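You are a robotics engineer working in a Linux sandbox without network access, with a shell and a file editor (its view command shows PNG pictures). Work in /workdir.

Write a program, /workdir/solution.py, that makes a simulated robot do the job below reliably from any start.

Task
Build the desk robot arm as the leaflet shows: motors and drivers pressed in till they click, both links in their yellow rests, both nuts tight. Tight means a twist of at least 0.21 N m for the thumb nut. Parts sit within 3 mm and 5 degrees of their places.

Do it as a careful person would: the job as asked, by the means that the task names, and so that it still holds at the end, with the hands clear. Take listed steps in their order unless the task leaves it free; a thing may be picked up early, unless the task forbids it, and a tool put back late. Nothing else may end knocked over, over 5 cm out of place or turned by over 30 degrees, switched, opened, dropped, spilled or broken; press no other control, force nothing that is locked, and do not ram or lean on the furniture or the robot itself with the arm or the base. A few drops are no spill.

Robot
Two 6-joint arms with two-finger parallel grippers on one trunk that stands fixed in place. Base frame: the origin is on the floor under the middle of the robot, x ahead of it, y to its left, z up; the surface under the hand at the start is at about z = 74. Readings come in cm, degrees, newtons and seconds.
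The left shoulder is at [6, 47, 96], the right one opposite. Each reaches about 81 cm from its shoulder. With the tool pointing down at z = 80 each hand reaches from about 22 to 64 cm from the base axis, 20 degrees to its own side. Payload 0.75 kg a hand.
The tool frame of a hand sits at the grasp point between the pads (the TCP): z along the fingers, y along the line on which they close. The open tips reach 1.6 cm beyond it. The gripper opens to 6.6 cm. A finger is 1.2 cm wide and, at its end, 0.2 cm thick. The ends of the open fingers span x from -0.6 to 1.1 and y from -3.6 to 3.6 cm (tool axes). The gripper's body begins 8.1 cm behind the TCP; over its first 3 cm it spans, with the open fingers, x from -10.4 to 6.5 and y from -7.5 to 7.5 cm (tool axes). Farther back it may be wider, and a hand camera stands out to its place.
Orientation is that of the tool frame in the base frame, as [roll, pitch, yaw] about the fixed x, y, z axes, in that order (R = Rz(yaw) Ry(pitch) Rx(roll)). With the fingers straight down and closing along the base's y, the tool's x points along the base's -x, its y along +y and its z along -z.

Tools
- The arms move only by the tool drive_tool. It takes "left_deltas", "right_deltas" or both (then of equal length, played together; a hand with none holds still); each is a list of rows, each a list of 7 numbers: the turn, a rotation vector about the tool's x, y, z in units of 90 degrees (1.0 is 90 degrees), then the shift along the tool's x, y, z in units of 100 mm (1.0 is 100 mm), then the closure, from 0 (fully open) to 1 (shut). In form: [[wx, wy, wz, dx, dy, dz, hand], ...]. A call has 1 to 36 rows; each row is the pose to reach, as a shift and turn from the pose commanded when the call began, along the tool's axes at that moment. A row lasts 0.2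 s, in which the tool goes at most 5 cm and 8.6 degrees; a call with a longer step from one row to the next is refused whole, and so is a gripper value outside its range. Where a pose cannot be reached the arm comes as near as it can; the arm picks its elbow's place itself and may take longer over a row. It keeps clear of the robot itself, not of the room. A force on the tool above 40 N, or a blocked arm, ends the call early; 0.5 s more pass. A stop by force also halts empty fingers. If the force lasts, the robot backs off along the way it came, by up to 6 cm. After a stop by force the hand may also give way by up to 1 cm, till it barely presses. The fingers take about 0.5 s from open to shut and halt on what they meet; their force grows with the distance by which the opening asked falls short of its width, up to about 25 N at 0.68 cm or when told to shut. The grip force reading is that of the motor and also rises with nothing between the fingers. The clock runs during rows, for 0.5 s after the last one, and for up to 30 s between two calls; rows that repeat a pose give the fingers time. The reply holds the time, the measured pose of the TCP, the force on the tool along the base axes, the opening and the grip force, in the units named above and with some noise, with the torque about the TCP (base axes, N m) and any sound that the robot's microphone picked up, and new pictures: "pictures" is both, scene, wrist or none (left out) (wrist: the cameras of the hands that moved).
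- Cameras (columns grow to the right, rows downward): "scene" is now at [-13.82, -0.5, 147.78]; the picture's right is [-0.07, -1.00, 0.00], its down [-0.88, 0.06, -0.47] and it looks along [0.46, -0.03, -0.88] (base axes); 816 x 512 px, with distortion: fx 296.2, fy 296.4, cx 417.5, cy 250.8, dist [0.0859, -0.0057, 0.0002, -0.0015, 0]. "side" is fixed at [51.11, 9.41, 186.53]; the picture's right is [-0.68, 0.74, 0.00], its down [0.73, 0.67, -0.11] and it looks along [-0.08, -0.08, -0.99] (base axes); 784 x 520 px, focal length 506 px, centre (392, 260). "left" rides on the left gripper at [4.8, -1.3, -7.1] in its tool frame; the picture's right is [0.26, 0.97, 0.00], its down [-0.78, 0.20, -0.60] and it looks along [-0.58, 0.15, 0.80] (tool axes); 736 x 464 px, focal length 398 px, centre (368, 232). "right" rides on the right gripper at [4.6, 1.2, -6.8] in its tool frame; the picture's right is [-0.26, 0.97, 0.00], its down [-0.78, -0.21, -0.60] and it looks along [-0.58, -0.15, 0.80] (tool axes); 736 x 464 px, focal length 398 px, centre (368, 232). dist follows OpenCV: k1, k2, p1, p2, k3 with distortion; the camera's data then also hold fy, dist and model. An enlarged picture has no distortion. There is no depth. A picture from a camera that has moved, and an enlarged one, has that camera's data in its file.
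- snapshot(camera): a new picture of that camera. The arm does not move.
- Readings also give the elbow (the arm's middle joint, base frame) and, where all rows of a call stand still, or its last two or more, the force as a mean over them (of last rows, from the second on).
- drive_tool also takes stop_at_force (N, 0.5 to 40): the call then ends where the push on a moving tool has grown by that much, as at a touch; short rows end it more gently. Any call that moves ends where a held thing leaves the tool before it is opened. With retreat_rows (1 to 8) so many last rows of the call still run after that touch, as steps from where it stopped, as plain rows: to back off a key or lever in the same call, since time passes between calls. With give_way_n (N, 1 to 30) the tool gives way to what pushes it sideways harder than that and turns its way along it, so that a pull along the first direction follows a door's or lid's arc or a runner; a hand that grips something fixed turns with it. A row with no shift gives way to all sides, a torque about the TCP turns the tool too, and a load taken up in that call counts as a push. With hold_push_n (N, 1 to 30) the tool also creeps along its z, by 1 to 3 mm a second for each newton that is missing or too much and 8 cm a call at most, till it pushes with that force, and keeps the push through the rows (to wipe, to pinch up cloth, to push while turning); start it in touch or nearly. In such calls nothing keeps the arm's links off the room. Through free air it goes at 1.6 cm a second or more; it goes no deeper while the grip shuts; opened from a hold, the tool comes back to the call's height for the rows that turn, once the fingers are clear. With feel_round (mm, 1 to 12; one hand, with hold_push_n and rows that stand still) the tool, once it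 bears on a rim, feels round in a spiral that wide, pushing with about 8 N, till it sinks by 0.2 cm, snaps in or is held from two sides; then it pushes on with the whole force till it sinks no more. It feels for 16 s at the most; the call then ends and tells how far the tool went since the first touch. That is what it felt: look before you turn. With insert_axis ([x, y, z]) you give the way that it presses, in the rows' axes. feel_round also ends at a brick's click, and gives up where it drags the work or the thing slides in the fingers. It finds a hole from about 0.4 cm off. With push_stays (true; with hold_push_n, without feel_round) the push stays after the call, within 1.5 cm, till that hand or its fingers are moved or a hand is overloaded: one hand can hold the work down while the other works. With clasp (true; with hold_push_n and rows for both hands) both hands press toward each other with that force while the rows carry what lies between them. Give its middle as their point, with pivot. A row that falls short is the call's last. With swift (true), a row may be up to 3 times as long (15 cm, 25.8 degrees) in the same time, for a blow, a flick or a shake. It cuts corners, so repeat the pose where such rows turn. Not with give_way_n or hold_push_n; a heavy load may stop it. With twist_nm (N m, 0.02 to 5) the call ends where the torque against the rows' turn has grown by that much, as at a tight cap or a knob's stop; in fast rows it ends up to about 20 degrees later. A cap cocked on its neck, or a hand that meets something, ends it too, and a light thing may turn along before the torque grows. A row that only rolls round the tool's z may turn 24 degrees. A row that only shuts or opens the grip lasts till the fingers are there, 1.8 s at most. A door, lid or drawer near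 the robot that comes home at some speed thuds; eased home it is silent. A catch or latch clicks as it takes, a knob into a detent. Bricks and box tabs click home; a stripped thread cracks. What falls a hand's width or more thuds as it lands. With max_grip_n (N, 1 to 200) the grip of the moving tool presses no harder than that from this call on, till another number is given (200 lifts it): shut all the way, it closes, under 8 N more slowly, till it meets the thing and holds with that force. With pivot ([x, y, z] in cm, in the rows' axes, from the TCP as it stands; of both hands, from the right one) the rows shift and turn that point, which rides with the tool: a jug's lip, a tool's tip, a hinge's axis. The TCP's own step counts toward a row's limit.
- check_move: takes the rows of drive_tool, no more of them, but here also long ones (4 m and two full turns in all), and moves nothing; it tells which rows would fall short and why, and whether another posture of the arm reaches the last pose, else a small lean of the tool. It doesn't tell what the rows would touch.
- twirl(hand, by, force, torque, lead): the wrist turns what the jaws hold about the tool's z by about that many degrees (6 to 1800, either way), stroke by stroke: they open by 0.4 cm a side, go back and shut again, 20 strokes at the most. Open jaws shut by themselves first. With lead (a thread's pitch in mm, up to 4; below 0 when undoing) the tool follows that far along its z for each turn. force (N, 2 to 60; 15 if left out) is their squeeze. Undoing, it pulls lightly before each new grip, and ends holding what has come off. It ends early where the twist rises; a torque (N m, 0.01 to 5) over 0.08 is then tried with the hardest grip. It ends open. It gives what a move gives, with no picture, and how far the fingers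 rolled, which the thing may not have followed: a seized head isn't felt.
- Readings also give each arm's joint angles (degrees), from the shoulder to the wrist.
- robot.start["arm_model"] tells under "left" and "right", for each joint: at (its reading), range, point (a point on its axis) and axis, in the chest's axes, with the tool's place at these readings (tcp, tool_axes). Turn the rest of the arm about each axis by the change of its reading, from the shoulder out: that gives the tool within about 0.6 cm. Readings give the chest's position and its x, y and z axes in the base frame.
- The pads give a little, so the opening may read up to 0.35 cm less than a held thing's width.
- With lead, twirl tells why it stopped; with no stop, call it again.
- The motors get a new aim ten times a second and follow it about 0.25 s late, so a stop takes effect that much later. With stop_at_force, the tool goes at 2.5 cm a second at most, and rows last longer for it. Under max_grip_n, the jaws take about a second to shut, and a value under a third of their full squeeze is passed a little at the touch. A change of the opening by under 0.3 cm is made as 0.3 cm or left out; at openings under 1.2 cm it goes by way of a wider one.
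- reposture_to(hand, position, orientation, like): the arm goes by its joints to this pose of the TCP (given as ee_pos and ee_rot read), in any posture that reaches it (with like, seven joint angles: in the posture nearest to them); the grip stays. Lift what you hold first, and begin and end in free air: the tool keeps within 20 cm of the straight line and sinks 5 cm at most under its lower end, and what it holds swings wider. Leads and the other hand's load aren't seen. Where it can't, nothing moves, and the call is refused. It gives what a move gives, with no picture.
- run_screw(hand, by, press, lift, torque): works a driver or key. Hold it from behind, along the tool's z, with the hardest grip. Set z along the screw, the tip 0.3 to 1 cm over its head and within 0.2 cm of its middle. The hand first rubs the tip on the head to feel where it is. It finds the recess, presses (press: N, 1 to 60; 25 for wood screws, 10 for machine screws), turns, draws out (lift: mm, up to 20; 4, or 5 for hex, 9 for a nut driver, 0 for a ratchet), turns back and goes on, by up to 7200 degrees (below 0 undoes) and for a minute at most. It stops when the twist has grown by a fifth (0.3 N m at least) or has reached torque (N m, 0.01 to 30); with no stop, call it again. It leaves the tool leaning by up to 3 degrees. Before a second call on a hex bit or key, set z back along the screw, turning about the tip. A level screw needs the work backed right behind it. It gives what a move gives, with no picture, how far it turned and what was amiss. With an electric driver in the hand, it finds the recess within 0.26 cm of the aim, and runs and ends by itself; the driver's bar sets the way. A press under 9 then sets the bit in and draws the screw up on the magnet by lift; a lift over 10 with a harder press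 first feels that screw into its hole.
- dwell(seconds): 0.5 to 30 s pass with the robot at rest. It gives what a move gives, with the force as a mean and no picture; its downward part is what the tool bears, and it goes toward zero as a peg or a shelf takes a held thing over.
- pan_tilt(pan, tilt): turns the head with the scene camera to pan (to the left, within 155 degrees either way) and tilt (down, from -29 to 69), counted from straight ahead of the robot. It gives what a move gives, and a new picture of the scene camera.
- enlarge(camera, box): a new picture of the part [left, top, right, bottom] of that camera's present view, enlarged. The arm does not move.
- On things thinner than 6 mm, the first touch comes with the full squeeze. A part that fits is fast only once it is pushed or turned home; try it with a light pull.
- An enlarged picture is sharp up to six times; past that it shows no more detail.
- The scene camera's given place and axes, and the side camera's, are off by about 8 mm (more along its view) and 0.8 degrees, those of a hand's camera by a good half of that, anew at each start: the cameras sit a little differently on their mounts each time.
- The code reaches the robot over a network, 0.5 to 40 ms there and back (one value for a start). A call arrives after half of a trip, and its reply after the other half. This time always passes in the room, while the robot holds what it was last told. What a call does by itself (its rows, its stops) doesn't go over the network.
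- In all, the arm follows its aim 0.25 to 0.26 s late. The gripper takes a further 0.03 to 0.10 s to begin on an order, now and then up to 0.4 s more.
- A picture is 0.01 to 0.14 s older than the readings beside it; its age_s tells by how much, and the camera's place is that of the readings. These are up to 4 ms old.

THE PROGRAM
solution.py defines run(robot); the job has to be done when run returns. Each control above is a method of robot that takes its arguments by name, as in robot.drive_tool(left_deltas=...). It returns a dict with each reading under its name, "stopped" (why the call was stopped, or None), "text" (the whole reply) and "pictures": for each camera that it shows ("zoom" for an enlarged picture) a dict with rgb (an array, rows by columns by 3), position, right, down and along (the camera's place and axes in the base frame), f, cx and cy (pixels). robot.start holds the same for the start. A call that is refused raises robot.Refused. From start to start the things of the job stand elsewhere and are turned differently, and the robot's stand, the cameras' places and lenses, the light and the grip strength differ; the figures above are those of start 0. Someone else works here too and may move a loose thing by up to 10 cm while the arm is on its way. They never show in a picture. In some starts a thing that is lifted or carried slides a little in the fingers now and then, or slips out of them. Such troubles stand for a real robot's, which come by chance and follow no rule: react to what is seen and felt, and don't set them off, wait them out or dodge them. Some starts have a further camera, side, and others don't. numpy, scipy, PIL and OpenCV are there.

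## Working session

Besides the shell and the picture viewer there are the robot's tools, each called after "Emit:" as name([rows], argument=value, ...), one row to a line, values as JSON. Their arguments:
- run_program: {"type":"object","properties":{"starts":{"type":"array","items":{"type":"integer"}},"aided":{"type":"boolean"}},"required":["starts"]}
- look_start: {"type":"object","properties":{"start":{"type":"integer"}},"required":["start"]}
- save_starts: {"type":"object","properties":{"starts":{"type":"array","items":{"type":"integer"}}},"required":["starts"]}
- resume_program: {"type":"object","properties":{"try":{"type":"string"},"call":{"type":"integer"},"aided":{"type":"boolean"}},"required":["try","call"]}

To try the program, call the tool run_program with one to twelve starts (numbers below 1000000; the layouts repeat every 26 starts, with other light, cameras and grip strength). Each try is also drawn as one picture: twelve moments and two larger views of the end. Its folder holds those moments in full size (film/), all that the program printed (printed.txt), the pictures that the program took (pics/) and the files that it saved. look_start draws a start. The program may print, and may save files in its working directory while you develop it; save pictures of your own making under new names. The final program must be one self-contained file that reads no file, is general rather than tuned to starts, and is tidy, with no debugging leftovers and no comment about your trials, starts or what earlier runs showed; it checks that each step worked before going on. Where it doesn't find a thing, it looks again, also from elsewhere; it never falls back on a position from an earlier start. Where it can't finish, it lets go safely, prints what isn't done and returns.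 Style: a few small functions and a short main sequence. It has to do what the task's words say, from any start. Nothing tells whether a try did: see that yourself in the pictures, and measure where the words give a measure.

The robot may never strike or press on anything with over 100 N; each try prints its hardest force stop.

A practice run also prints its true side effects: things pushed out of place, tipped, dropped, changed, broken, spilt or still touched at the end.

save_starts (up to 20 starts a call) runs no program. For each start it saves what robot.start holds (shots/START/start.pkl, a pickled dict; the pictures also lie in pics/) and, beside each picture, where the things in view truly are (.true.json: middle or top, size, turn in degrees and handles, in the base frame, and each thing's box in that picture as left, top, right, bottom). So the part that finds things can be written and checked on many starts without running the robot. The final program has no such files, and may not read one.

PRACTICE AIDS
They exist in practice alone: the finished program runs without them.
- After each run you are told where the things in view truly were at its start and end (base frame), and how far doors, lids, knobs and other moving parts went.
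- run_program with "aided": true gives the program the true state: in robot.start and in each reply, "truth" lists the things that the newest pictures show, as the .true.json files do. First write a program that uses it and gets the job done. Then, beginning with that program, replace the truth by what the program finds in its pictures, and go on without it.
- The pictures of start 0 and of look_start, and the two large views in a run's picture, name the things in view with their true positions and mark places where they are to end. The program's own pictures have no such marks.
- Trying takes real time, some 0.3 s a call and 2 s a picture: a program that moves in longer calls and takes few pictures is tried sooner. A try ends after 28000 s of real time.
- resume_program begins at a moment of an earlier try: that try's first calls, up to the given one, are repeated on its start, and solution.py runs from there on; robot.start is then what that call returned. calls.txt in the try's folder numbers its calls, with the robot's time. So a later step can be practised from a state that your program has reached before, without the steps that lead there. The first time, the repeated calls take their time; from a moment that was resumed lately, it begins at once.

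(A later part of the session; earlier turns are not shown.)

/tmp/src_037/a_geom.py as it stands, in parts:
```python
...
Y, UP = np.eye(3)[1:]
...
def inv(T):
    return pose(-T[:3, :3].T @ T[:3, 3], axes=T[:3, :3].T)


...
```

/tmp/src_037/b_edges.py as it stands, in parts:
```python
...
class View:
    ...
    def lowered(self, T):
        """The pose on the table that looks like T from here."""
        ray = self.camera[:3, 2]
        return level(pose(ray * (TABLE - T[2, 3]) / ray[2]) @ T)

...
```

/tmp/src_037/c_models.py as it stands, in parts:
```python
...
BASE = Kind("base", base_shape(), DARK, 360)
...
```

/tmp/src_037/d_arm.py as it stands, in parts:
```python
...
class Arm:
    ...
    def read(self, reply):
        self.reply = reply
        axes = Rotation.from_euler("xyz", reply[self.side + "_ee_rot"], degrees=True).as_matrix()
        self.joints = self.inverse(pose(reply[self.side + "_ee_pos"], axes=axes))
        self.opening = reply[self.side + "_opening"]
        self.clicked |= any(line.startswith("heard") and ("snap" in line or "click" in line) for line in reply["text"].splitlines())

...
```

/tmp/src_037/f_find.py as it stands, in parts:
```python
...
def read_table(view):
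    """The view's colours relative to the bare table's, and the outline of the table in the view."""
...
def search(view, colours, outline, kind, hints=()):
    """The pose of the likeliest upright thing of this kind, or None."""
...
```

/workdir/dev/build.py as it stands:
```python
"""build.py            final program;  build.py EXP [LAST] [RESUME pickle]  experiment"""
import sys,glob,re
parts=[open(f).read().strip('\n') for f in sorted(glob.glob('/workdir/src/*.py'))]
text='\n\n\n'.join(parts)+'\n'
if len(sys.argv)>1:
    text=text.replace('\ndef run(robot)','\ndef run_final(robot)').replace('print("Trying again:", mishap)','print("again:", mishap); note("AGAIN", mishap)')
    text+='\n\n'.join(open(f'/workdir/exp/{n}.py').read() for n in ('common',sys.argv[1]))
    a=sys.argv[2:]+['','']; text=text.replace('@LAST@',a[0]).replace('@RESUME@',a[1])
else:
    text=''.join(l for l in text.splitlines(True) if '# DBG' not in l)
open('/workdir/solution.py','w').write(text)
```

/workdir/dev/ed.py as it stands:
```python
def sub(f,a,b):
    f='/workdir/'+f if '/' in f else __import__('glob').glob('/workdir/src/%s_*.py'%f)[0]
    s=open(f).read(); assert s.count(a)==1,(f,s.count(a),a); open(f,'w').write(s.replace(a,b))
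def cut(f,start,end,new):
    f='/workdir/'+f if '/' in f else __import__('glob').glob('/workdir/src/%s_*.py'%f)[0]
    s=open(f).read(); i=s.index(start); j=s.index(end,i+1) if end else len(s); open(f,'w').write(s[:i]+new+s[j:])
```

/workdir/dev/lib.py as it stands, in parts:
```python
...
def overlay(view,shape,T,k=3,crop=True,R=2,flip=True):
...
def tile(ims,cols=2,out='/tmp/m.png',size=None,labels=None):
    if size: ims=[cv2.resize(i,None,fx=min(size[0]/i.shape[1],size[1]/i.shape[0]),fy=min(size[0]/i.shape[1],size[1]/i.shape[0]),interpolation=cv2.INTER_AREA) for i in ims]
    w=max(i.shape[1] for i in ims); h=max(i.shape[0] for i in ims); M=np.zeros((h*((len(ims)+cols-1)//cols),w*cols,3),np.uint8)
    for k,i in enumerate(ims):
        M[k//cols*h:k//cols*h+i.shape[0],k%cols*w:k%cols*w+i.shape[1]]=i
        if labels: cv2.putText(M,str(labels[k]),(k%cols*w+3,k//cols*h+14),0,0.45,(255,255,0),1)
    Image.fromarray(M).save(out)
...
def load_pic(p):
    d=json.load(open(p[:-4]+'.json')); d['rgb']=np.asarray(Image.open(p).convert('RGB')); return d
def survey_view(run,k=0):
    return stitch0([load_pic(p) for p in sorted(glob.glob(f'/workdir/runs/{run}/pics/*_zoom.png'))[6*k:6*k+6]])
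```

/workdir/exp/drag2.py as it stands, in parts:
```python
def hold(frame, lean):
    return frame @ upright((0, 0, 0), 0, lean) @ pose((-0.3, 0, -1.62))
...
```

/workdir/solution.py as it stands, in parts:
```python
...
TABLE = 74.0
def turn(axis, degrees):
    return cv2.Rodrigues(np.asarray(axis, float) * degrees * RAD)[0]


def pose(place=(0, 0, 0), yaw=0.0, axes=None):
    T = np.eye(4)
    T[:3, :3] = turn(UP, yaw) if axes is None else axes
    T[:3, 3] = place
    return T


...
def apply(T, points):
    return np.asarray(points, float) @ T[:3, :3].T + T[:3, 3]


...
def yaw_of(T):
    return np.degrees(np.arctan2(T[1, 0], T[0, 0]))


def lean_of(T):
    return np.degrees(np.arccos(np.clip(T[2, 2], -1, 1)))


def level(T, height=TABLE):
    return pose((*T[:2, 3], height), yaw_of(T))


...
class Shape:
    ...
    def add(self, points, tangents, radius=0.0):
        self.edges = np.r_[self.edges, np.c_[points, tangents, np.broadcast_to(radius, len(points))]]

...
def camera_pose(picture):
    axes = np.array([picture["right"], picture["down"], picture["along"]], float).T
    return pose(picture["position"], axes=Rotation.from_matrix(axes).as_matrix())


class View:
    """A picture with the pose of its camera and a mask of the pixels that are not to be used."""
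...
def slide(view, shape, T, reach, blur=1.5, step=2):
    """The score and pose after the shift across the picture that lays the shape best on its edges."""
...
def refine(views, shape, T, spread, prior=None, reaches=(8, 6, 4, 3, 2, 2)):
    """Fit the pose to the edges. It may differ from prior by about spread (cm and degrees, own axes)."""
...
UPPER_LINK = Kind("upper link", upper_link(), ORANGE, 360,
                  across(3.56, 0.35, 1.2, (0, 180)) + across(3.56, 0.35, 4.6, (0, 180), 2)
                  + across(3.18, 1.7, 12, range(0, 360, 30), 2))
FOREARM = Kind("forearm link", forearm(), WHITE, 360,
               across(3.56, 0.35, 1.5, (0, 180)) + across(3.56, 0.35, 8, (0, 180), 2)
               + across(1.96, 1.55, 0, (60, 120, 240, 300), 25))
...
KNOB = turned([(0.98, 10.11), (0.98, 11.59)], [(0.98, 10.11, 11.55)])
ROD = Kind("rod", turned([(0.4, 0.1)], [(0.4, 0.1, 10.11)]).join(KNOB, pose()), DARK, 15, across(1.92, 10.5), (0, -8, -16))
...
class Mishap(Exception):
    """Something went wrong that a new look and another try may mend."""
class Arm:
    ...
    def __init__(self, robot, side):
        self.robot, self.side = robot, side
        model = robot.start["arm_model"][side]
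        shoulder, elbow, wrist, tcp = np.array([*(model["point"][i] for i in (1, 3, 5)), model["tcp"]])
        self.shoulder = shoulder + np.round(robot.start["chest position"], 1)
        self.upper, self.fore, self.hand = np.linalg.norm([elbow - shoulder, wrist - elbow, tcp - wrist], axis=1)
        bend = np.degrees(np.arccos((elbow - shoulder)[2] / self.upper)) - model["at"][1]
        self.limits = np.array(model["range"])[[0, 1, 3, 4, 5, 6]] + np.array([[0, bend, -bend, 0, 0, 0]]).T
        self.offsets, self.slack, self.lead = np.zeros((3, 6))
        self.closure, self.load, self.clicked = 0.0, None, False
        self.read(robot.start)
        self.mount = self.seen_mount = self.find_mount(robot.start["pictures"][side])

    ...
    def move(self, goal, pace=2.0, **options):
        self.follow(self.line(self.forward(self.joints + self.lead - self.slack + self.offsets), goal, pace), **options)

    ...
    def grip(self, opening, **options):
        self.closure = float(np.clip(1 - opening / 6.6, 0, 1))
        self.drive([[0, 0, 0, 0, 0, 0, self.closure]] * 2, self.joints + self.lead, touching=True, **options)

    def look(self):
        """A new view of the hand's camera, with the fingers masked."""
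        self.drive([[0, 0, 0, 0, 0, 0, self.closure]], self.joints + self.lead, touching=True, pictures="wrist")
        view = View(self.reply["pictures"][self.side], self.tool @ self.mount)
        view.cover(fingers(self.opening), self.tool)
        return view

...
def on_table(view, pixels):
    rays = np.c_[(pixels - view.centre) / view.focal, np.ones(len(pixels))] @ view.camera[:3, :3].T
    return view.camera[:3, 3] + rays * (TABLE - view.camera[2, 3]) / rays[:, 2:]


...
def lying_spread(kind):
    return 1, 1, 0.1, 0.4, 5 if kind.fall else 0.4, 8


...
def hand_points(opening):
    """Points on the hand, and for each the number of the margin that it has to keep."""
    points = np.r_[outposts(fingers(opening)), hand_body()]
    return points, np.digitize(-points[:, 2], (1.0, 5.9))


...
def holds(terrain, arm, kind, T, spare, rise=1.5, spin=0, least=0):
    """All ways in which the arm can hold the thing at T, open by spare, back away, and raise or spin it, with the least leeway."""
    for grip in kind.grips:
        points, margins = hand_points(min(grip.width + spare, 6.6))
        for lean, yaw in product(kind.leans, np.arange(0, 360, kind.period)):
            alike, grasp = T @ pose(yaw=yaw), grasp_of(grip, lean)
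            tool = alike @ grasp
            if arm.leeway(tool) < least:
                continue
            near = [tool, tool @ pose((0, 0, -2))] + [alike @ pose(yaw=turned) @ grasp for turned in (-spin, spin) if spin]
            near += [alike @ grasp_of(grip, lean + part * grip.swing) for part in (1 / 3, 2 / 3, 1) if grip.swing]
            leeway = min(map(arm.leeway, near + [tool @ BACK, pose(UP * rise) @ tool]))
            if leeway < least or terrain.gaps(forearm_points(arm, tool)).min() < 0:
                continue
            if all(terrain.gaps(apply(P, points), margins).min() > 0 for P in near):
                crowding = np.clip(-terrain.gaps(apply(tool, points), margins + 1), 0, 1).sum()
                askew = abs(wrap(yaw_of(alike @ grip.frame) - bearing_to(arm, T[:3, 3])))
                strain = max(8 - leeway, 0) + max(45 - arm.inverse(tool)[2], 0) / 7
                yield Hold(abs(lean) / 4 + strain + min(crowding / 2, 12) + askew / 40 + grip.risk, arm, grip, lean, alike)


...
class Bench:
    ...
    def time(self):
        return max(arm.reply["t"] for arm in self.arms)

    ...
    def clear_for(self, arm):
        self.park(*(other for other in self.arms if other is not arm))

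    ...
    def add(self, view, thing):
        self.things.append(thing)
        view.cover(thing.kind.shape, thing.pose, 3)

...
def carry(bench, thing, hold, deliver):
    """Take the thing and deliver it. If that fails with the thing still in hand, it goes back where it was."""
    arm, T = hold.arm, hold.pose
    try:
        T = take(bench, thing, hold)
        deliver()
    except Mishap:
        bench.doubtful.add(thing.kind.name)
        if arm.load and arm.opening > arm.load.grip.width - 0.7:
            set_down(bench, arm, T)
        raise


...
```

```bash
cd /workdir; cat runs/037_start544/printed.txt | head -40; cat runs/037_start521/printed.txt | head -30; ls runs/037_start544/pics | grep -E 'left|right' | grep png | tail -22 | tr '\n' ' '; cat dev/lib.py; cat exp/common.py | head -80; grep -n "def take" -A 26 src/*.py
```

```text
Trying again: the upper link slipped out of the fingers
Trying again: the upper link is not where it was
Trying again: the upper link is not where it was
Trying again: the upper link is not where it was
Trying again: the upper link is not where it was
Trying again: the upper link is not where it was
Trying again: the upper link is not where it was
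Not done: upper link, shoulder small gear, shoulder large gear, shoulder nut, elbow bearing, short motor, forearm link, elbow small gear, elbow large gear, elbow nut, bush, rod
Trying again: the upper link is not where it was
Trying again: the upper link is not where it was
Trying again: the fingers did not close on the upper link as they should
Trying again: the fingers did not close on the upper link as they should
Trying again: the fingers did not close on the upper link as they should
Trying again: the fingers did not close on the upper link as they should
Trying again: the fingers did not close on the upper link as they should
Not done: upper link, shoulder small gear, shoulder large gear, shoulder nut, elbow bearing, short motor, forearm link, elbow small gear, elbow large gear, elbow nut, bush, rod
339_right.png 345_left.png 347_left.png 358_left.png 384_left.png 389_left.png 393_left.png 395_left.png 405_left.png 418_left.png 423_left.png 427_left.png 429_left.png 458_left.png 460_left.png 475_left.png 477_left.png 492_left.png 507_left.png 522_left.png 537_left.png 539_left.png import glob,pickle,json,sys,os,time
for f in sorted(glob.glob('/workdir/src/*.py')): exec(compile(open(f).read(),f,'exec'))
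np.set_printoptions(precision=2,suppress=True,linewidth=200)
from PIL import Image
class Fake:
    def __init__(s,n): s.start=pickle.load(open(f'/workdir/shots/{n}/start.pkl','rb'))
def overlay(view,shape,T,k=3,crop=True,R=2,flip=True):
    pts,uv,n=view.outline(shape,T)
    I=cv2.resize(np.clip(view.rgb,0,255).astype(np.uint8),None,fx=k,fy=k,interpolation=cv2.INTER_CUBIC)
    if len(uv)==0: return I[:200,:200]
    off,f=view.nearest_edges(uv,n,R)
    for p,g in zip(uv,f&(abs(off)<1)): cv2.circle(I,(int(p[0]*k-.5),int(p[1]*k-.5)),1,(0,255,255) if g else (255,0,255),-1)
    if crop:
        m=8 if crop is True else crop
        a=np.maximum((uv.min(0)-m)*k,0).astype(int); b=((uv.max(0)+m)*k).astype(int); I=I[a[1]:b[1],a[0]:b[0]]
    return np.ascontiguousarray(I[::-1,::-1]) if flip else I
def tile(ims,cols=2,out='/tmp/m.png',size=None,labels=None):
    if size: ims=[cv2.resize(i,None,fx=min(size[0]/i.shape[1],size[1]/i.shape[0]),fy=min(size[0]/i.shape[1],size[1]/i.shape[0]),interpolation=cv2.INTER_AREA) for i in ims]
    w=max(i.shape[1] for i in ims); h=max(i.shape[0] for i in ims); M=np.zeros((h*((len(ims)+cols-1)//cols),w*cols,3),np.uint8)
    for k,i in enumerate(ims):
        M[k//cols*h:k//cols*h+i.shape[0],k%cols*w:k%cols*w+i.shape[1]]=i
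        if labels: cv2.putText(M,str(labels[k]),(k%cols*w+3,k//cols*h+14),0,0.45,(255,255,0),1)
    Image.fromarray(M).save(out)
def stitch0(tiles):
    f,size,c=1150,(2100,900),np.array([1050,420.])
    out=np.zeros((size[1],size[0],3),np.uint8)
    for t in tiles:
        k=f/t['f']; M=np.array([[k,0,c[0]-k*t['cx']+(k-1)/2],[0,k,c[1]-k*t['cy']+(k-1)/2]])
        cv2.warpAffine(np.asarray(t['rgb']),M,size,out,cv2.INTER_CUBIC,cv2.BORDER_TRANSPARENT)
    return View(dict(rgb=out,f=f,cx=c[0],cy=c[1]),camera_pose(tiles[0]))
def note(*a): pass
def keep(*a): pass
def load_pic(p):
    d=json.load(open(p[:-4]+'.json')); d['rgb']=np.asarray(Image.open(p).convert('RGB')); return d
def survey_view(run,k=0):
    return stitch0([load_pic(p) for p in sorted(glob.glob(f'/workdir/runs/{run}/pics/*_zoom.png'))[6*k:6*k+6]])
import pickle, time, signal, os
def watchdog(seconds):
    def ring_(*a): raise SystemExit('WATCHDOG')
    signal.signal(signal.SIGALRM, ring_); signal.alarm(seconds)
watchdog(5400)
np.set_printoptions(precision=2, suppress=True, linewidth=200)
LOG = dict(calls=0, t=0, n=0)
def note(*a):
    with open('log.txt', 'a') as f:
        print('%d %.0f' % (LOG['calls'], LOG['t']), *('%.2f' % v if isinstance(v, float) else v for v in a), file=f)
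def heard(arm):
    return '|'.join(l for l in arm.reply['text'].split('\n') if l.strip() and not l.startswith(('left_', 'right_', 't:', 'chest', 'head ', 'truth', 'stops so', 'stopped in')) and 'joints allow' not in l)[:400]
def keep(view, shape, T):
    LOG['n'] += 1
    I = cv2.resize(np.clip(view.rgb, 0, 255).astype(np.uint8), None, fx=1.5, fy=1.5, interpolation=cv2.INTER_CUBIC)
    for p in view.outline(shape, T)[1]: cv2.circle(I, (int(p[0] * 1.5), int(p[1] * 1.5)), 1, (0, 255, 255), -1)
    cv2.imwrite('v%04d.jpg' % LOG['calls'], I[::-1, ::-1, ::-1])
class Spy:
    def __init__(s, robot): s.r = robot; s.start = robot.start; s.Refused = robot.Refused
    def __getattr__(s, name):
        def call(**k):
            out = getattr(s.r, name)(**k); LOG['calls'] += 1; LOG['t'] = out.get('t', LOG['t'])
            if out.get('stopped'): note('   STOP', name, out['stopped'].split(';')[0][:200])
            for l in out.get('text', '').split('\n'):
                if l.startswith('heard') or 'out of reach' in l: note('   !!', l[:200])
            return out
        return call
KINDS = {k.name: k for k in SEARCH_ORDER + (ROD, BLOCK, LEAFLET)} | dict(enumerate(FALLEN))
def save_state(bench, tag):
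    r = bench.robot.dwell(seconds=0.5)
    S = dict(calls=LOG['calls'], base=bench.base, eye=bench.eye, table=bench.table, built=bench.built,
             loose=[(FALLEN.index(k) if k.fall else k.name, T) for k, T in bench.things], bases=bench.bases,
             sightings=[(s.arm.side, s.joints, s.round, tuple(s.fit)) for s in bench.sightings],
             block_back=bench.block_back and (bench.block_back.arm.side, bench.block_back.lean, bench.block_back.pose),
             arms=[{k: v for k, v in vars(a).items() if k not in ('robot', 'reply')} for a in bench.arms])
    pickle.dump(S, open('state_%s.pkl' % tag.replace(' ', '_'), 'wb')); note('=====', tag, 'cpu', time.process_time())
def find_state(robot):
    import glob
    best = []
    for p in sorted(p for p in glob.glob('/workdir/runs/*/state_*.pkl') if p.split('/')[3] > '026'):
        S = pickle.load(open(p, 'rb')); err = 0
        for d in S['arms']:
            a = Arm.__new__(Arm); a.clicked = False; vars(a).update(d); a.read(robot.start); err += abs(a.joints - d['joints']).sum()
        best.append((round(err, 1), -len(best), p))
    print('resume', min(best))
    return min(best)[2]
def load_state(robot, path):
    S = pickle.load(open(path, 'rb')); bench = Bench.__new__(Bench); LOG['calls'] = S['calls']
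    bench.robot = robot; bench.arms = []; bench.doubtful = set(); bench.failed = []
    for k in ('base', 'eye', 'table', 'built', 'bases'): setattr(bench, k, S[k])
    bench.things = [Thing(KINDS[n], T) for n, T in S['loose']]
    for d in S['arms']:
        a = Arm.__new__(Arm); a.clicked = False; vars(a).update(d); a.robot = robot; a.read(robot.start); bench.arms.append(a)
    A = {a.side: a for a in bench.arms}; b = S['block_back']
    bench.sightings = [Sighting(A[s], j, r, Fit(*f)) for s, j, r, f in S['sightings']]
    bench.block_back = b and Hold(0, A[b[0]], BLOCK.grips[0], b[1], b[2])
    return bench
def probe(bench, arm, name):
    old = arm.load, bench.base; k = offset(arm, bench.seat(name)); seat = bench.seat(name)
    try: seat = bench.sight(sight_load(arm), STEPS[name].parent) @ STEPS[name].seat
    except Mishap: pass
    note('  PROBE', name, arm.side, 'kin', k, 'seen', offset(arm, seat), 'tilt', lean_of(arm.tool @ arm.load.pose), 'ahead', (arm.tool @ arm.mount)[:2, 2])
    arm.load, bench.base = old
src/i_hands.py:3:def take(bench, thing, hold):
src/i_hands.py-4-    """Look at the thing on the way in, grip it and lift it clear. Gives the pose in which it stood."""
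src/i_hands.py-5-    arm, kind, grasp, T = hold.arm, thing.kind, grasp_of(hold.grip, hold.lean), hold.pose
src/i_hands.py-6-    note("take", kind.name, arm.side, hold.lean, T[:2, 3])  # DBG
src/i_hands.py-7-    shape = KNOB if kind is ROD else kind.shape
src/i_hands.py-8-    bench.clear_for(arm)
src/i_hands.py-9-    arm.grip(hold.grip.width + 2.2)
src/i_hands.py-10-    travel(arm, bench.terrain(), T @ grasp @ BACK)
src/i_hands.py-11-    for reach, onward in ((40, pose((0, 0, -2))), (16, np.eye(4))):
src/i_hands.py-12-        view = arm.look()
src/i_hands.py-13-        fit = refine([view], shape, slide(view, shape, T, reach)[1], lying_spread(kind), level(T, hold.pose[2, 3]))
src/i_hands.py-14-        note("  seen", fit.share, fit.count, untwist(inv(T) @ fit.pose) * [1, 1, 1, 57, 57, 57]); keep(view, kind.shape, fit.pose)  # DBG
src/i_hands.py-15-        if fit.share < 0.45:
src/i_hands.py-16-            raise Mishap(f"the {kind.name} is not where it was")
src/i_hands.py-17-        T = level(fit.pose, fit.pose[2, 3])
src/i_hands.py-18-        arm.move(T @ grasp @ onward, 1.0)
src/i_hands.py-19-    arm.settle(T @ grasp)
src/i_hands.py-20-    arm.grip(0)
src/i_hands.py-21-    if abs(arm.opening - hold.grip.width + 0.1) > 0.5:
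src/i_hands.py-22-        raise Mishap(f"the fingers did not close on the {kind.name} as they should")
src/i_hands.py-23-    held = inv(arm.tool) @ T
src/i_hands.py-24-    arm.load = Load(kind, hold.grip, pose(-Y * (held @ hold.grip.frame)[1, 3]) @ held)
src/i_hands.py-25-    bench.things = [other for other in bench.things if other is not thing and not (kind is BLOCK and other.kind is ROD)]
src/i_hands.py-26-    arm.move(pose(UP * clearing(kind)) @ arm.tool, 0.8)
src/i_hands.py-27-    return T
src/i_hands.py-28-
src/i_hands.py-29-
```

```bash
cd /workdir; cat > /tmp/m.py <<'E'
exec(open('/workdir/dev/lib.py').read())
num=lambda f:int(os.path.basename(f).split('_')[0])
ims=[];labels=[]
for d in sorted(glob.glob('runs/037_*')):
    f=sorted(glob.glob(d+'/film/*.png'))[-1]
    ims.append(cv2.imread(f)[...,::-1].copy()); labels.append(d[-3:])
print(ims[0].shape)
tile(ims,4,size=(480,320),labels=labels)
E
python3 /tmp/m.py; grep -n "def tile" -A 12 dev/lib*.py
```

```text
(400, 640, 3)
dev/lib.py:17:def tile(ims,cols=2,out='/tmp/m.png',size=None,labels=None):
dev/lib.py-18-    if size: ims=[cv2.resize(i,None,fx=min(size[0]/i.shape[1],size[1]/i.shape[0]),fy=min(size[0]/i.shape[1],size[1]/i.shape[0]),interpolation=cv2.INTER_AREA) for i in ims]
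dev/lib.py-19-    w=max(i.shape[1] for i in ims); h=max(i.shape[0] for i in ims); M=np.zeros((h*((len(ims)+cols-1)//cols),w*cols,3),np.uint8)
dev/lib.py-20-    for k,i in enumerate(ims):
dev/lib.py-21-        M[k//cols*h:k//cols*h+i.shape[0],k%cols*w:k%cols*w+i.shape[1]]=i
dev/lib.py-22-        if labels: cv2.putText(M,str(labels[k]),(k%cols*w+3,k//cols*h+14),0,0.45,(255,255,0),1)
dev/lib.py-23-    Image.fromarray(M).save(out)
dev/lib.py-24-def stitch0(tiles):
dev/lib.py-25-    f,size,c=1150,(2100,900),np.array([1050,420.])
dev/lib.py-26-    out=np.zeros((size[1],size[0],3),np.uint8)
dev/lib.py-27-    for t in tiles:
dev/lib.py-28-        k=f/t['f']; M=np.array([[k,0,c[0]-k*t['cx']+(k-1)/2],[0,k,c[1]-k*t['cy']+(k-1)/2]])
dev/lib.py-29-        cv2.warpAffine(np.asarray(t['rgb']),M,size,out,cv2.INTER_CUBIC,cv2.BORDER_TRANSPARENT)
```

View /tmp/m.png

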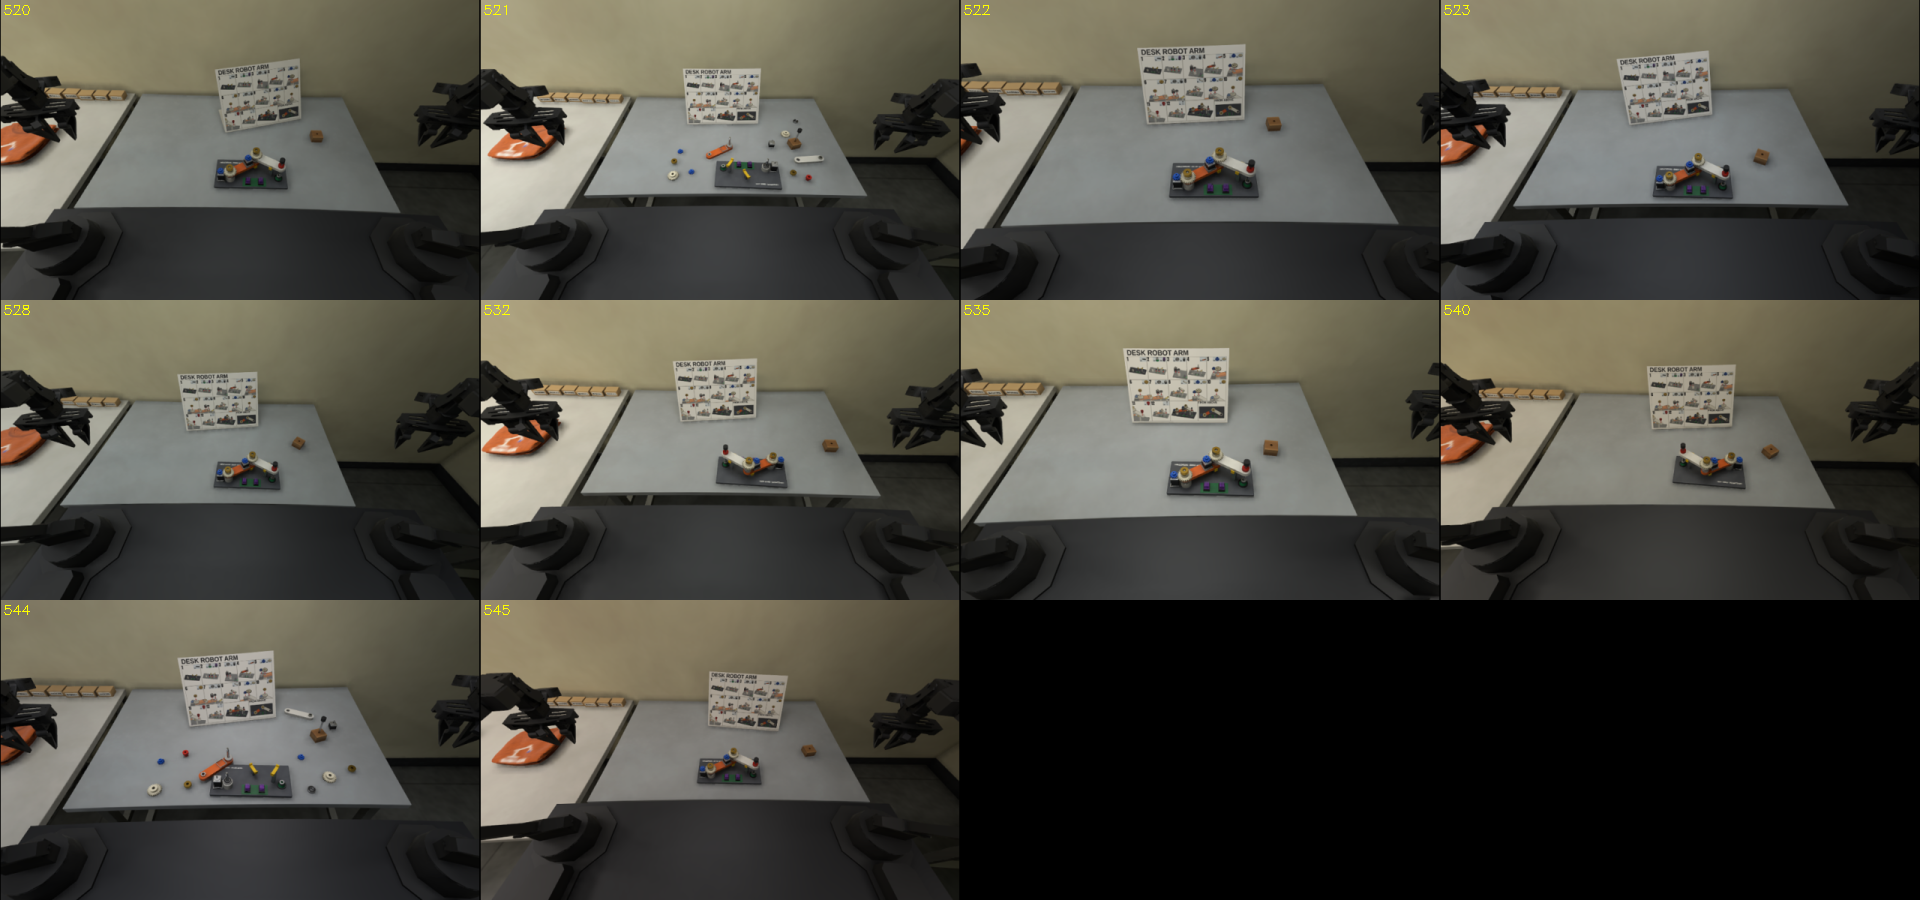

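```bash
cd /workdir; cat > /tmp/m2.py <<'E'
exec(open('/workdir/dev/lib.py').read())
ims=[];labels=[]
for n in (429,458,460,475,477,492,507,522):
    p=load_pic(f'runs/037_start544/pics/{n}_left.png'); ims.append(np.ascontiguousarray(p['rgb'])); labels.append(n); print(n,np.array(p['position']),np.array(p['along']))
ims.append(cv2.imread(sorted(glob.glob('runs/037_start544/film/*.png'))[-1])[...,::-1].copy()); labels.append('end')
tile(ims,3,out='/tmp/m2.png',size=(640,404),labels=labels)
E
python3 /tmp/m2.py; ls runs/037_start544/pics | tail -60 | grep png | tr '\n' ' '
```

```text
429 [67.84 49.04 86.48] [-0.15 -0.46 -0.88]
458 [43.34 10.21 89.69] [ 0.45 -0.4  -0.8 ]
460 [42.85 10.11 86.76] [ 0.45 -0.4  -0.8 ]
475 [43.36 10.19 89.59] [ 0.44 -0.4  -0.8 ]
477 [42.69 10.15 86.38] [ 0.45 -0.39 -0.8 ]
492 [43.36 10.17 89.69] [ 0.45 -0.4  -0.8 ]
507 [43.37 10.25 89.72] [ 0.45 -0.4  -0.8 ]
522 [43.36 10.31 89.91] [ 0.45 -0.4  -0.8 ]
484_zoom.png 485_zoom.png 486_zoom.png 487_zoom.png 492_left.png 496_scene.png 497_zoom.png 498_zoom.png 499_zoom.png 500_zoom.png 501_zoom.png 502_zoom.png 507_left.png 511_scene.png 512_zoom.png 513_zoom.png 514_zoom.png 515_zoom.png 516_zoom.png 517_zoom.png 522_left.png 526_scene.png 527_zoom.png 528_zoom.png 529_zoom.png 530_zoom.png 531_zoom.png 532_zoom.png 537_left.png 539_left.png 
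```

View /tmp/m2.png

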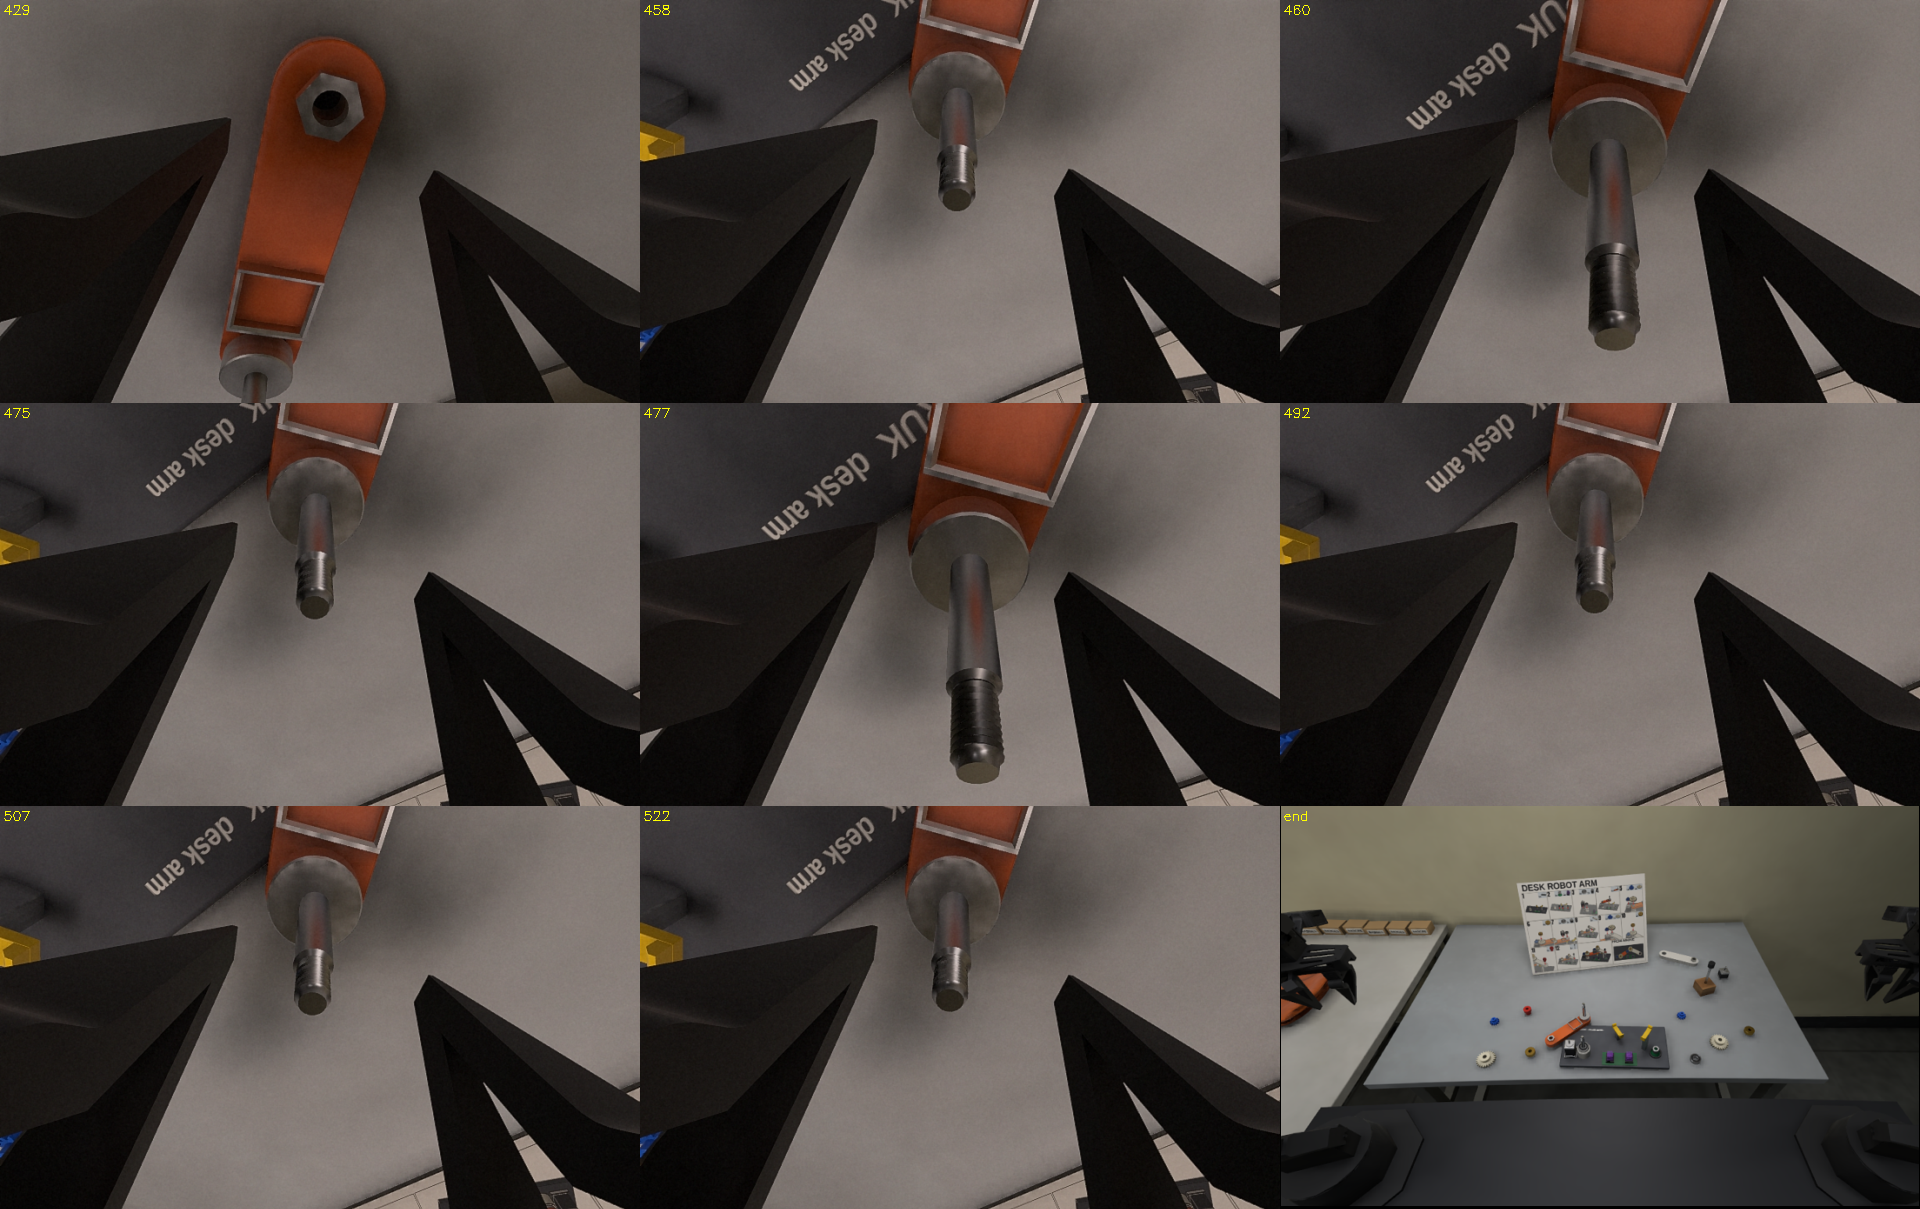

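```bash
cd /workdir; cat > /tmp/e.py <<'E'
exec(open('/workdir/dev/ed.py').read())
sub('i','''def take(bench, thing, hold):''','''def sight_thing(view, kind, T, height, reach):
    """The pose of a thing that is expected near T. A link may lie aslant, propped on the base or on another part."""
    shape = KNOB if kind is ROD else kind.shape
    fit = refine([view], shape, slide(view, shape, T, reach)[1], lying_spread(kind), level(T, height))
    if fit.share >= 0.45 and lean_of(T) < 2:
        return level(fit.pose, fit.pose[2, 3])
    if kind in (UPPER_LINK, FOREARM):
        starts = [T] + [level(T) @ pose((6, 0, lift), axes=turn(Y, tilt)) @ pose((-6, 0, 0))
                        for tilt, lift in ((-14, 1.7), (-7, 0.8), (0, 1.5), (7, 0.8), (14, 1.7))]
        fit = max((refine([view], shape, slide(view, shape, start, reach)[1], (1, 1, 0.5, 3, 3, 8), start) for start in starts),
                  key=lambda fit: fit.share)
        if fit.share > 0.55 and apply(fit.pose, shape.lumps[0])[:, 2].min() > TABLE - 0.4:
            return fit.pose
    raise Mishap(f"the {kind.name} is not where it was")


def take(bench, thing, hold):''')
sub('i','''    shape = KNOB if kind is ROD else kind.shape
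    bench.clear_for(arm)
''','''    bench.clear_for(arm)
''')
cut('i','''        view = arm.look()
        fit = refine([view], shape, slide(view, shape, T, reach)[1], lying_spread(kind), level(T, hold.pose[2, 3]))''','''        arm.move(T @ grasp @ onward, 1.0)''','''        T = sight_thing(arm.look(), kind, T, hold.pose[2, 3], reach)
''')
sub('i','''        bench.doubtful.add(thing.kind.name)
''','''        bench.doubtful.add(thing.kind.name)
        if hold.grip.risk:
            arm.missed.append((thing.kind.name, hold.grip))
''')
sub('d','''self.closure, self.load, self.clicked = 0.0, None, False''','''self.closure, self.load, self.clicked, self.missed = 0.0, None, False, []''')
sub('g','''        points, margins = hand_points(min(grip.width + spare, 6.6))
''','''        points, margins = hand_points(min(grip.width + spare, 6.6))
        misses = sum((other is grip) + (other.width == grip.width) for name, other in arm.missed if name == kind.name)
        risk = grip.risk * (1 + 4 * misses)  # a grip that has failed, and those like it, give way to others
''')
sub('g','askew / 40 + grip.risk,','askew / 40 + risk,')
E
python3 /tmp/e.py && python3 dev/build.py && diff /tmp/solution_037.py solution.py; cp solution.py /tmp/solution_038.py
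ls runs/037_start521/pics | head -8
cat > /tmp/t.py <<'E'
exec(open('/workdir/dev/lib.py').read())
ims=[];labels=[]
for n in (458,460,475,477,492,522):
    p=load_pic(f'runs/037_start544/pics/{n}_left.png'); v=View(p,camera_pose(p))
    ray=on_table(v,np.array([[365.,110 if n not in(460,477) else 180]]))[0]; eye=v.camera[:3,3]; boss=eye+(ray-eye)*(eye[2]-77)/(eye[2]-74)
    t=time.time(); best=None
    for yaw in (-55,-48,-41):
        T=pose((*boss[:2],74),yaw)@pose((-12,0,0))
        flat=refine([v],UPPER_LINK.shape,slide(v,UPPER_LINK.shape,T,40)[1],lying_spread(UPPER_LINK),level(T))
        try: R=sight_thing(v,UPPER_LINK,T,74,40); f=refine([v],UPPER_LINK.shape,R,(.01,)*6,reaches=(2,)); print(n,yaw,'flat %.2f'%flat.share,'share %.2f'%f.share,'lean %.1f'%lean_of(R),apply(R,[(0,0,0),(12,0,0)]).ravel(),'%.1f'%yaw_of(R)); best=R
        except Mishap as e: print(n,yaw,'flat %.2f'%flat.share,e)
    print('  t',time.time()-t)
    ims.append(overlay(v,UPPER_LINK.shape,T if best is None else best,k=2,crop=20)); labels.append(n)
tile(ims,6,out='/tmp/m2.png',size=(320,600),labels=labels)
E
OMP_NUM_THREADS=1 timeout 60 python3 /tmp/t.py
```

```text
557c557
<         self.closure, self.load, self.clicked = 0.0, None, False
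---
>         self.closure, self.load, self.clicked, self.missed = 0.0, None, False, []
962a963,964
>         misses = sum((other is grip) + (other.width == grip.width) for name, other in arm.missed if name == kind.name)
>         risk = grip.risk * (1 + 4 * misses)  # a grip that has failed, and those like it, give way to others
977c979
<                 yield Hold(abs(lean) / 4 + strain + min(crowding / 2, 12) + askew / 40 + grip.risk, arm, grip, lean, alike)
---
>                 yield Hold(abs(lean) / 4 + strain + min(crowding / 2, 12) + askew / 40 + risk, arm, grip, lean, alike)
1142a1145,1160
> def sight_thing(view, kind, T, height, reach):
>     """The pose of a thing that is expected near T. A link may lie aslant, propped on the base or on another part."""
>     shape = KNOB if kind is ROD else kind.shape
>     fit = refine([view], shape, slide(view, shape, T, reach)[1], lying_spread(kind), level(T, height))
>     if fit.share >= 0.45 and lean_of(T) < 2:
>         return level(fit.pose, fit.pose[2, 3])
>     if kind in (UPPER_LINK, FOREARM):
>         starts = [T] + [level(T) @ pose((6, 0, lift), axes=turn(Y, tilt)) @ pose((-6, 0, 0))
>                         for tilt, lift in ((-14, 1.7), (-7, 0.8), (0, 1.5), (7, 0.8), (14, 1.7))]
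>         fit = max((refine([view], shape, slide(view, shape, start, reach)[1], (1, 1, 0.5, 3, 3, 8), start) for start in starts),
>                   key=lambda fit: fit.share)
>         if fit.share > 0.55 and apply(fit.pose, shape.lumps[0])[:, 2].min() > TABLE - 0.4:
>             return fit.pose
>     raise Mishap(f"the {kind.name} is not where it was")
> 
> 
1146d1163
<     shape = KNOB if kind is ROD else kind.shape
1151,1155c1168
<         view = arm.look()
<         fit = refine([view], shape, slide(view, shape, T, reach)[1], lying_spread(kind), level(T, hold.pose[2, 3]))
<         if fit.share < 0.45:
<             raise Mishap(f"the {kind.name} is not where it was")
<         T = level(fit.pose, fit.pose[2, 3])
---
>         T = sight_thing(arm.look(), kind, T, hold.pose[2, 3], reach)
1265a1279,1280
>         if hold.grip.risk:
>             arm.missed.append((thing.kind.name, hold.grip))
000_left.json
000_left.png
000_right.json
000_right.png
000_scene.json
000_scene.png
000_side.json
000_side.png
458 -55 flat 0.43 share 0.59 lean 1.8 [39.61 16.74 75.47 46.71  7.07 75.84] -53.7
458 -48 flat 0.39 share 0.55 lean 1.9 [38.87 16.13 75.45 46.74  7.07 75.83] -49.0
458 -41 flat 0.37 share 0.60 lean 0.2 [38.06 15.76 75.85 46.53  7.25 75.81] -45.1
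  t 0.3963150978088379
460 -55 flat 0.33 the upper link is not where it was
460 -48 flat 0.37 the upper link is not where it was
460 -41 flat 0.34 the upper link is not where it was
  t 0.4078660011291504
475 -55 flat 0.44 share 0.60 lean 2.7 [39.65 16.75 75.46 46.65  7.02 76.02] -54.3
475 -48 flat 0.50 share 0.49 lean 0.0 [39.23 16.46 73.95 46.65  7.02 73.95] -51.8
475 -41 flat 0.41 the upper link is not where it was
  t 0.30068445205688477
477 -55 flat 0.38 the upper link is not where it was
477 -48 flat 0.38 the upper link is not where it was
477 -41 flat 0.33 the upper link is not where it was
  t 0.40869617462158203
492 -55 flat 0.40 share 0.61 lean 2.9 [39.6  16.76 75.47 46.61  7.04 76.08] -54.2
492 -48 flat 0.43 the upper link is not where it was
492 -41 flat 0.41 the upper link is not where it was
  t 0.38764214515686035
522 -55 flat 0.43 share 0.58 lean 1.7 [39.57 16.74 75.48 46.67  7.07 75.83] -53.7
522 -48 flat 0.35 the upper link is not where it was
522 -41 flat 0.35 the upper link is not where it was
  t 0.39496803283691406
```

View /tmp/m2.png

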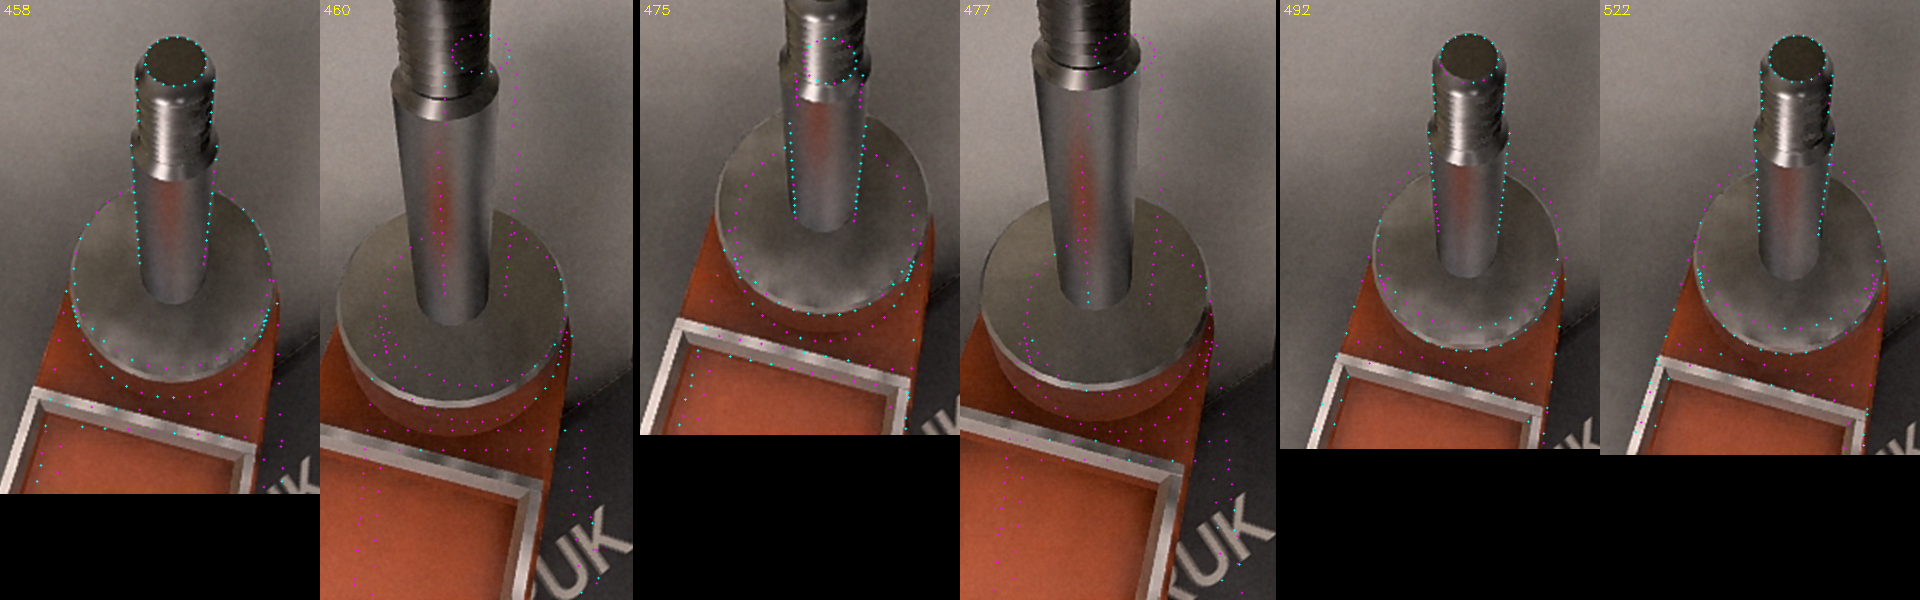

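```bash
cd /workdir; cat > /tmp/t.py <<'E'
exec(open('/workdir/dev/lib.py').read())
ims=[];labels=[]; S=UPPER_LINK.shape
for n in (458,460,475,477):
    p=load_pic(f'runs/037_start544/pics/{n}_left.png'); v=View(p,camera_pose(p)); out=[]
    for yaw,tilt,lift in product((-56,-50,-44),(-10,-5,0,5,10),(0.7,1.4,2.1,2.8)):
        T=pose((46.6,7.1,74+lift),axes=turn(UP,yaw)@turn(Y,tilt))@pose((-12,0,0))
        f=refine([v],S,slide(v,S,T,40)[1],(1,1,1,5,5,8),T,(14,10,8,6,4,3,2,2)); out.append((f.share,yaw,tilt,lift,f.pose))
    out.sort(key=lambda o:-o[0])
    for o in out[:4]: R=o[4]; print(n,'%.2f'%o[0],o[1:4],apply(R,[(0,0,0),(12,0,0)]).ravel(),'yaw %.1f lean %.1f'%(yaw_of(R),lean_of(R)))
    print('  good',sum(o[0]>out[0][0]-.08 for o in out),len(out))
    ims.append(overlay(v,S,out[0][4],k=2,crop=20)); labels.append(n)
v=survey_view('037_start544',len(glob.glob('runs/037_start544/pics/*_zoom.png'))//6-1); c,o=read_table(v)
B=search(v,c,o,BASE); v.camera=v.lowered(B)@inv(B)@v.camera; print('base',v.lowered(B)[:3,3])
T=search(v,c,o,UPPER_LINK); print('survey',apply(T,[(0,0,0),(12,0,0)]).ravel(),yaw_of(T))
ims.append(overlay(v,S,T,k=2,crop=30,flip=False)); labels.append('flat')
out=[]
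for tilt,lift in product((-10,-5,0,5,10),(0,0.7,1.5,2.2)):
    s=level(T)@pose((6,0,lift),axes=turn(Y,tilt))@pose((-6,0,0)); f=refine([v],S,slide(v,S,s,30)[1],(1,1,.5,3,3,8)); out.append((f.share,tilt,lift,f.pose))
out.sort(key=lambda o:-o[0])
for o in out[:4]: R=o[3]; print('%.2f'%o[0],o[1:3],apply(R,[(0,0,0),(12,0,0)]).ravel(),'yaw %.1f lean %.1f'%(yaw_of(R),lean_of(R)))
ims.append(overlay(v,S,out[0][3],k=2,crop=30,flip=False)); labels.append('free')
tile(ims,6,out='/tmp/m2.png',size=(330,600),labels=labels)
E
OMP_NUM_THREADS=1 timeout 100 python3 /tmp/t.py
```

```text
458 0.74 (-50, 0, 2.8) [39.5  17.14 76.04 46.39  7.32 75.91] yaw -54.9 lean 0.8
458 0.74 (-50, 5, 2.1) [39.5  17.14 76.04 46.39  7.32 75.9 ] yaw -54.9 lean 0.8
458 0.73 (-56, 0, 2.1) [39.51 17.15 76.04 46.39  7.32 75.91] yaw -55.0 lean 0.8
458 0.73 (-56, 0, 2.8) [39.51 17.15 76.04 46.39  7.32 75.91] yaw -55.0 lean 0.8
  good 18 60
460 0.77 (-56, -5, 2.8) [39.47 17.04 76.03 46.39  7.23 75.93] yaw -54.8 lean 0.6
460 0.75 (-56, 5, 2.8) [39.47 17.04 76.05 46.38  7.24 75.92] yaw -54.8 lean 0.6
460 0.75 (-50, 5, 2.1) [39.47 17.04 76.05 46.38  7.24 75.92] yaw -54.8 lean 0.7
460 0.75 (-50, 5, 2.8) [39.47 17.04 76.05 46.39  7.24 75.92] yaw -54.8 lean 0.7
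  good 8 60
475 0.82 (-50, 10, 1.4) [39.47 17.13 76.08 46.37  7.31 75.94] yaw -54.9 lean 0.8
475 0.82 (-50, 10, 2.8) [39.47 17.13 76.08 46.37  7.31 75.94] yaw -54.9 lean 0.8
475 0.81 (-56, 0, 2.1) [39.48 17.13 76.08 46.37  7.31 75.94] yaw -54.9 lean 0.7
475 0.81 (-56, 0, 2.8) [39.48 17.13 76.08 46.37  7.31 75.94] yaw -54.9 lean 0.8
  good 19 60
477 0.74 (-56, 5, 2.8) [39.49 17.08 76.04 46.38  7.25 75.92] yaw -55.0 lean 0.7
477 0.74 (-50, 5, 2.8) [39.49 17.08 76.04 46.38  7.25 75.92] yaw -55.0 lean 0.7
477 0.74 (-50, 10, 2.8) [39.49 17.08 76.05 46.37  7.25 75.92] yaw -55.0 lean 0.7
477 0.73 (-56, -5, 2.8) [39.49 17.08 76.03 46.38  7.25 75.93] yaw -55.0 lean 0.6
  good 10 60
base [35.93 -2.02 74.  ]
survey [37.91 16.22 74.07 45.62  7.03 74.1 ] -50.024097661774015
0.82 (5, 2.2) [37.05 16.06 75.21 44.83  6.93 75.14] yaw -49.5 lean 0.5
0.81 (0, 2.2) [37.11 16.08 75.13 44.88  6.93 75.1 ] yaw -49.7 lean 0.3
0.81 (5, 1.5) [37.1  16.07 75.15 44.87  6.93 75.09] yaw -49.6 lean 0.4
0.81 (0, 1.5) [37.18 16.09 75.03 44.93  6.93 75.03] yaw -49.8 lean 0.2
```

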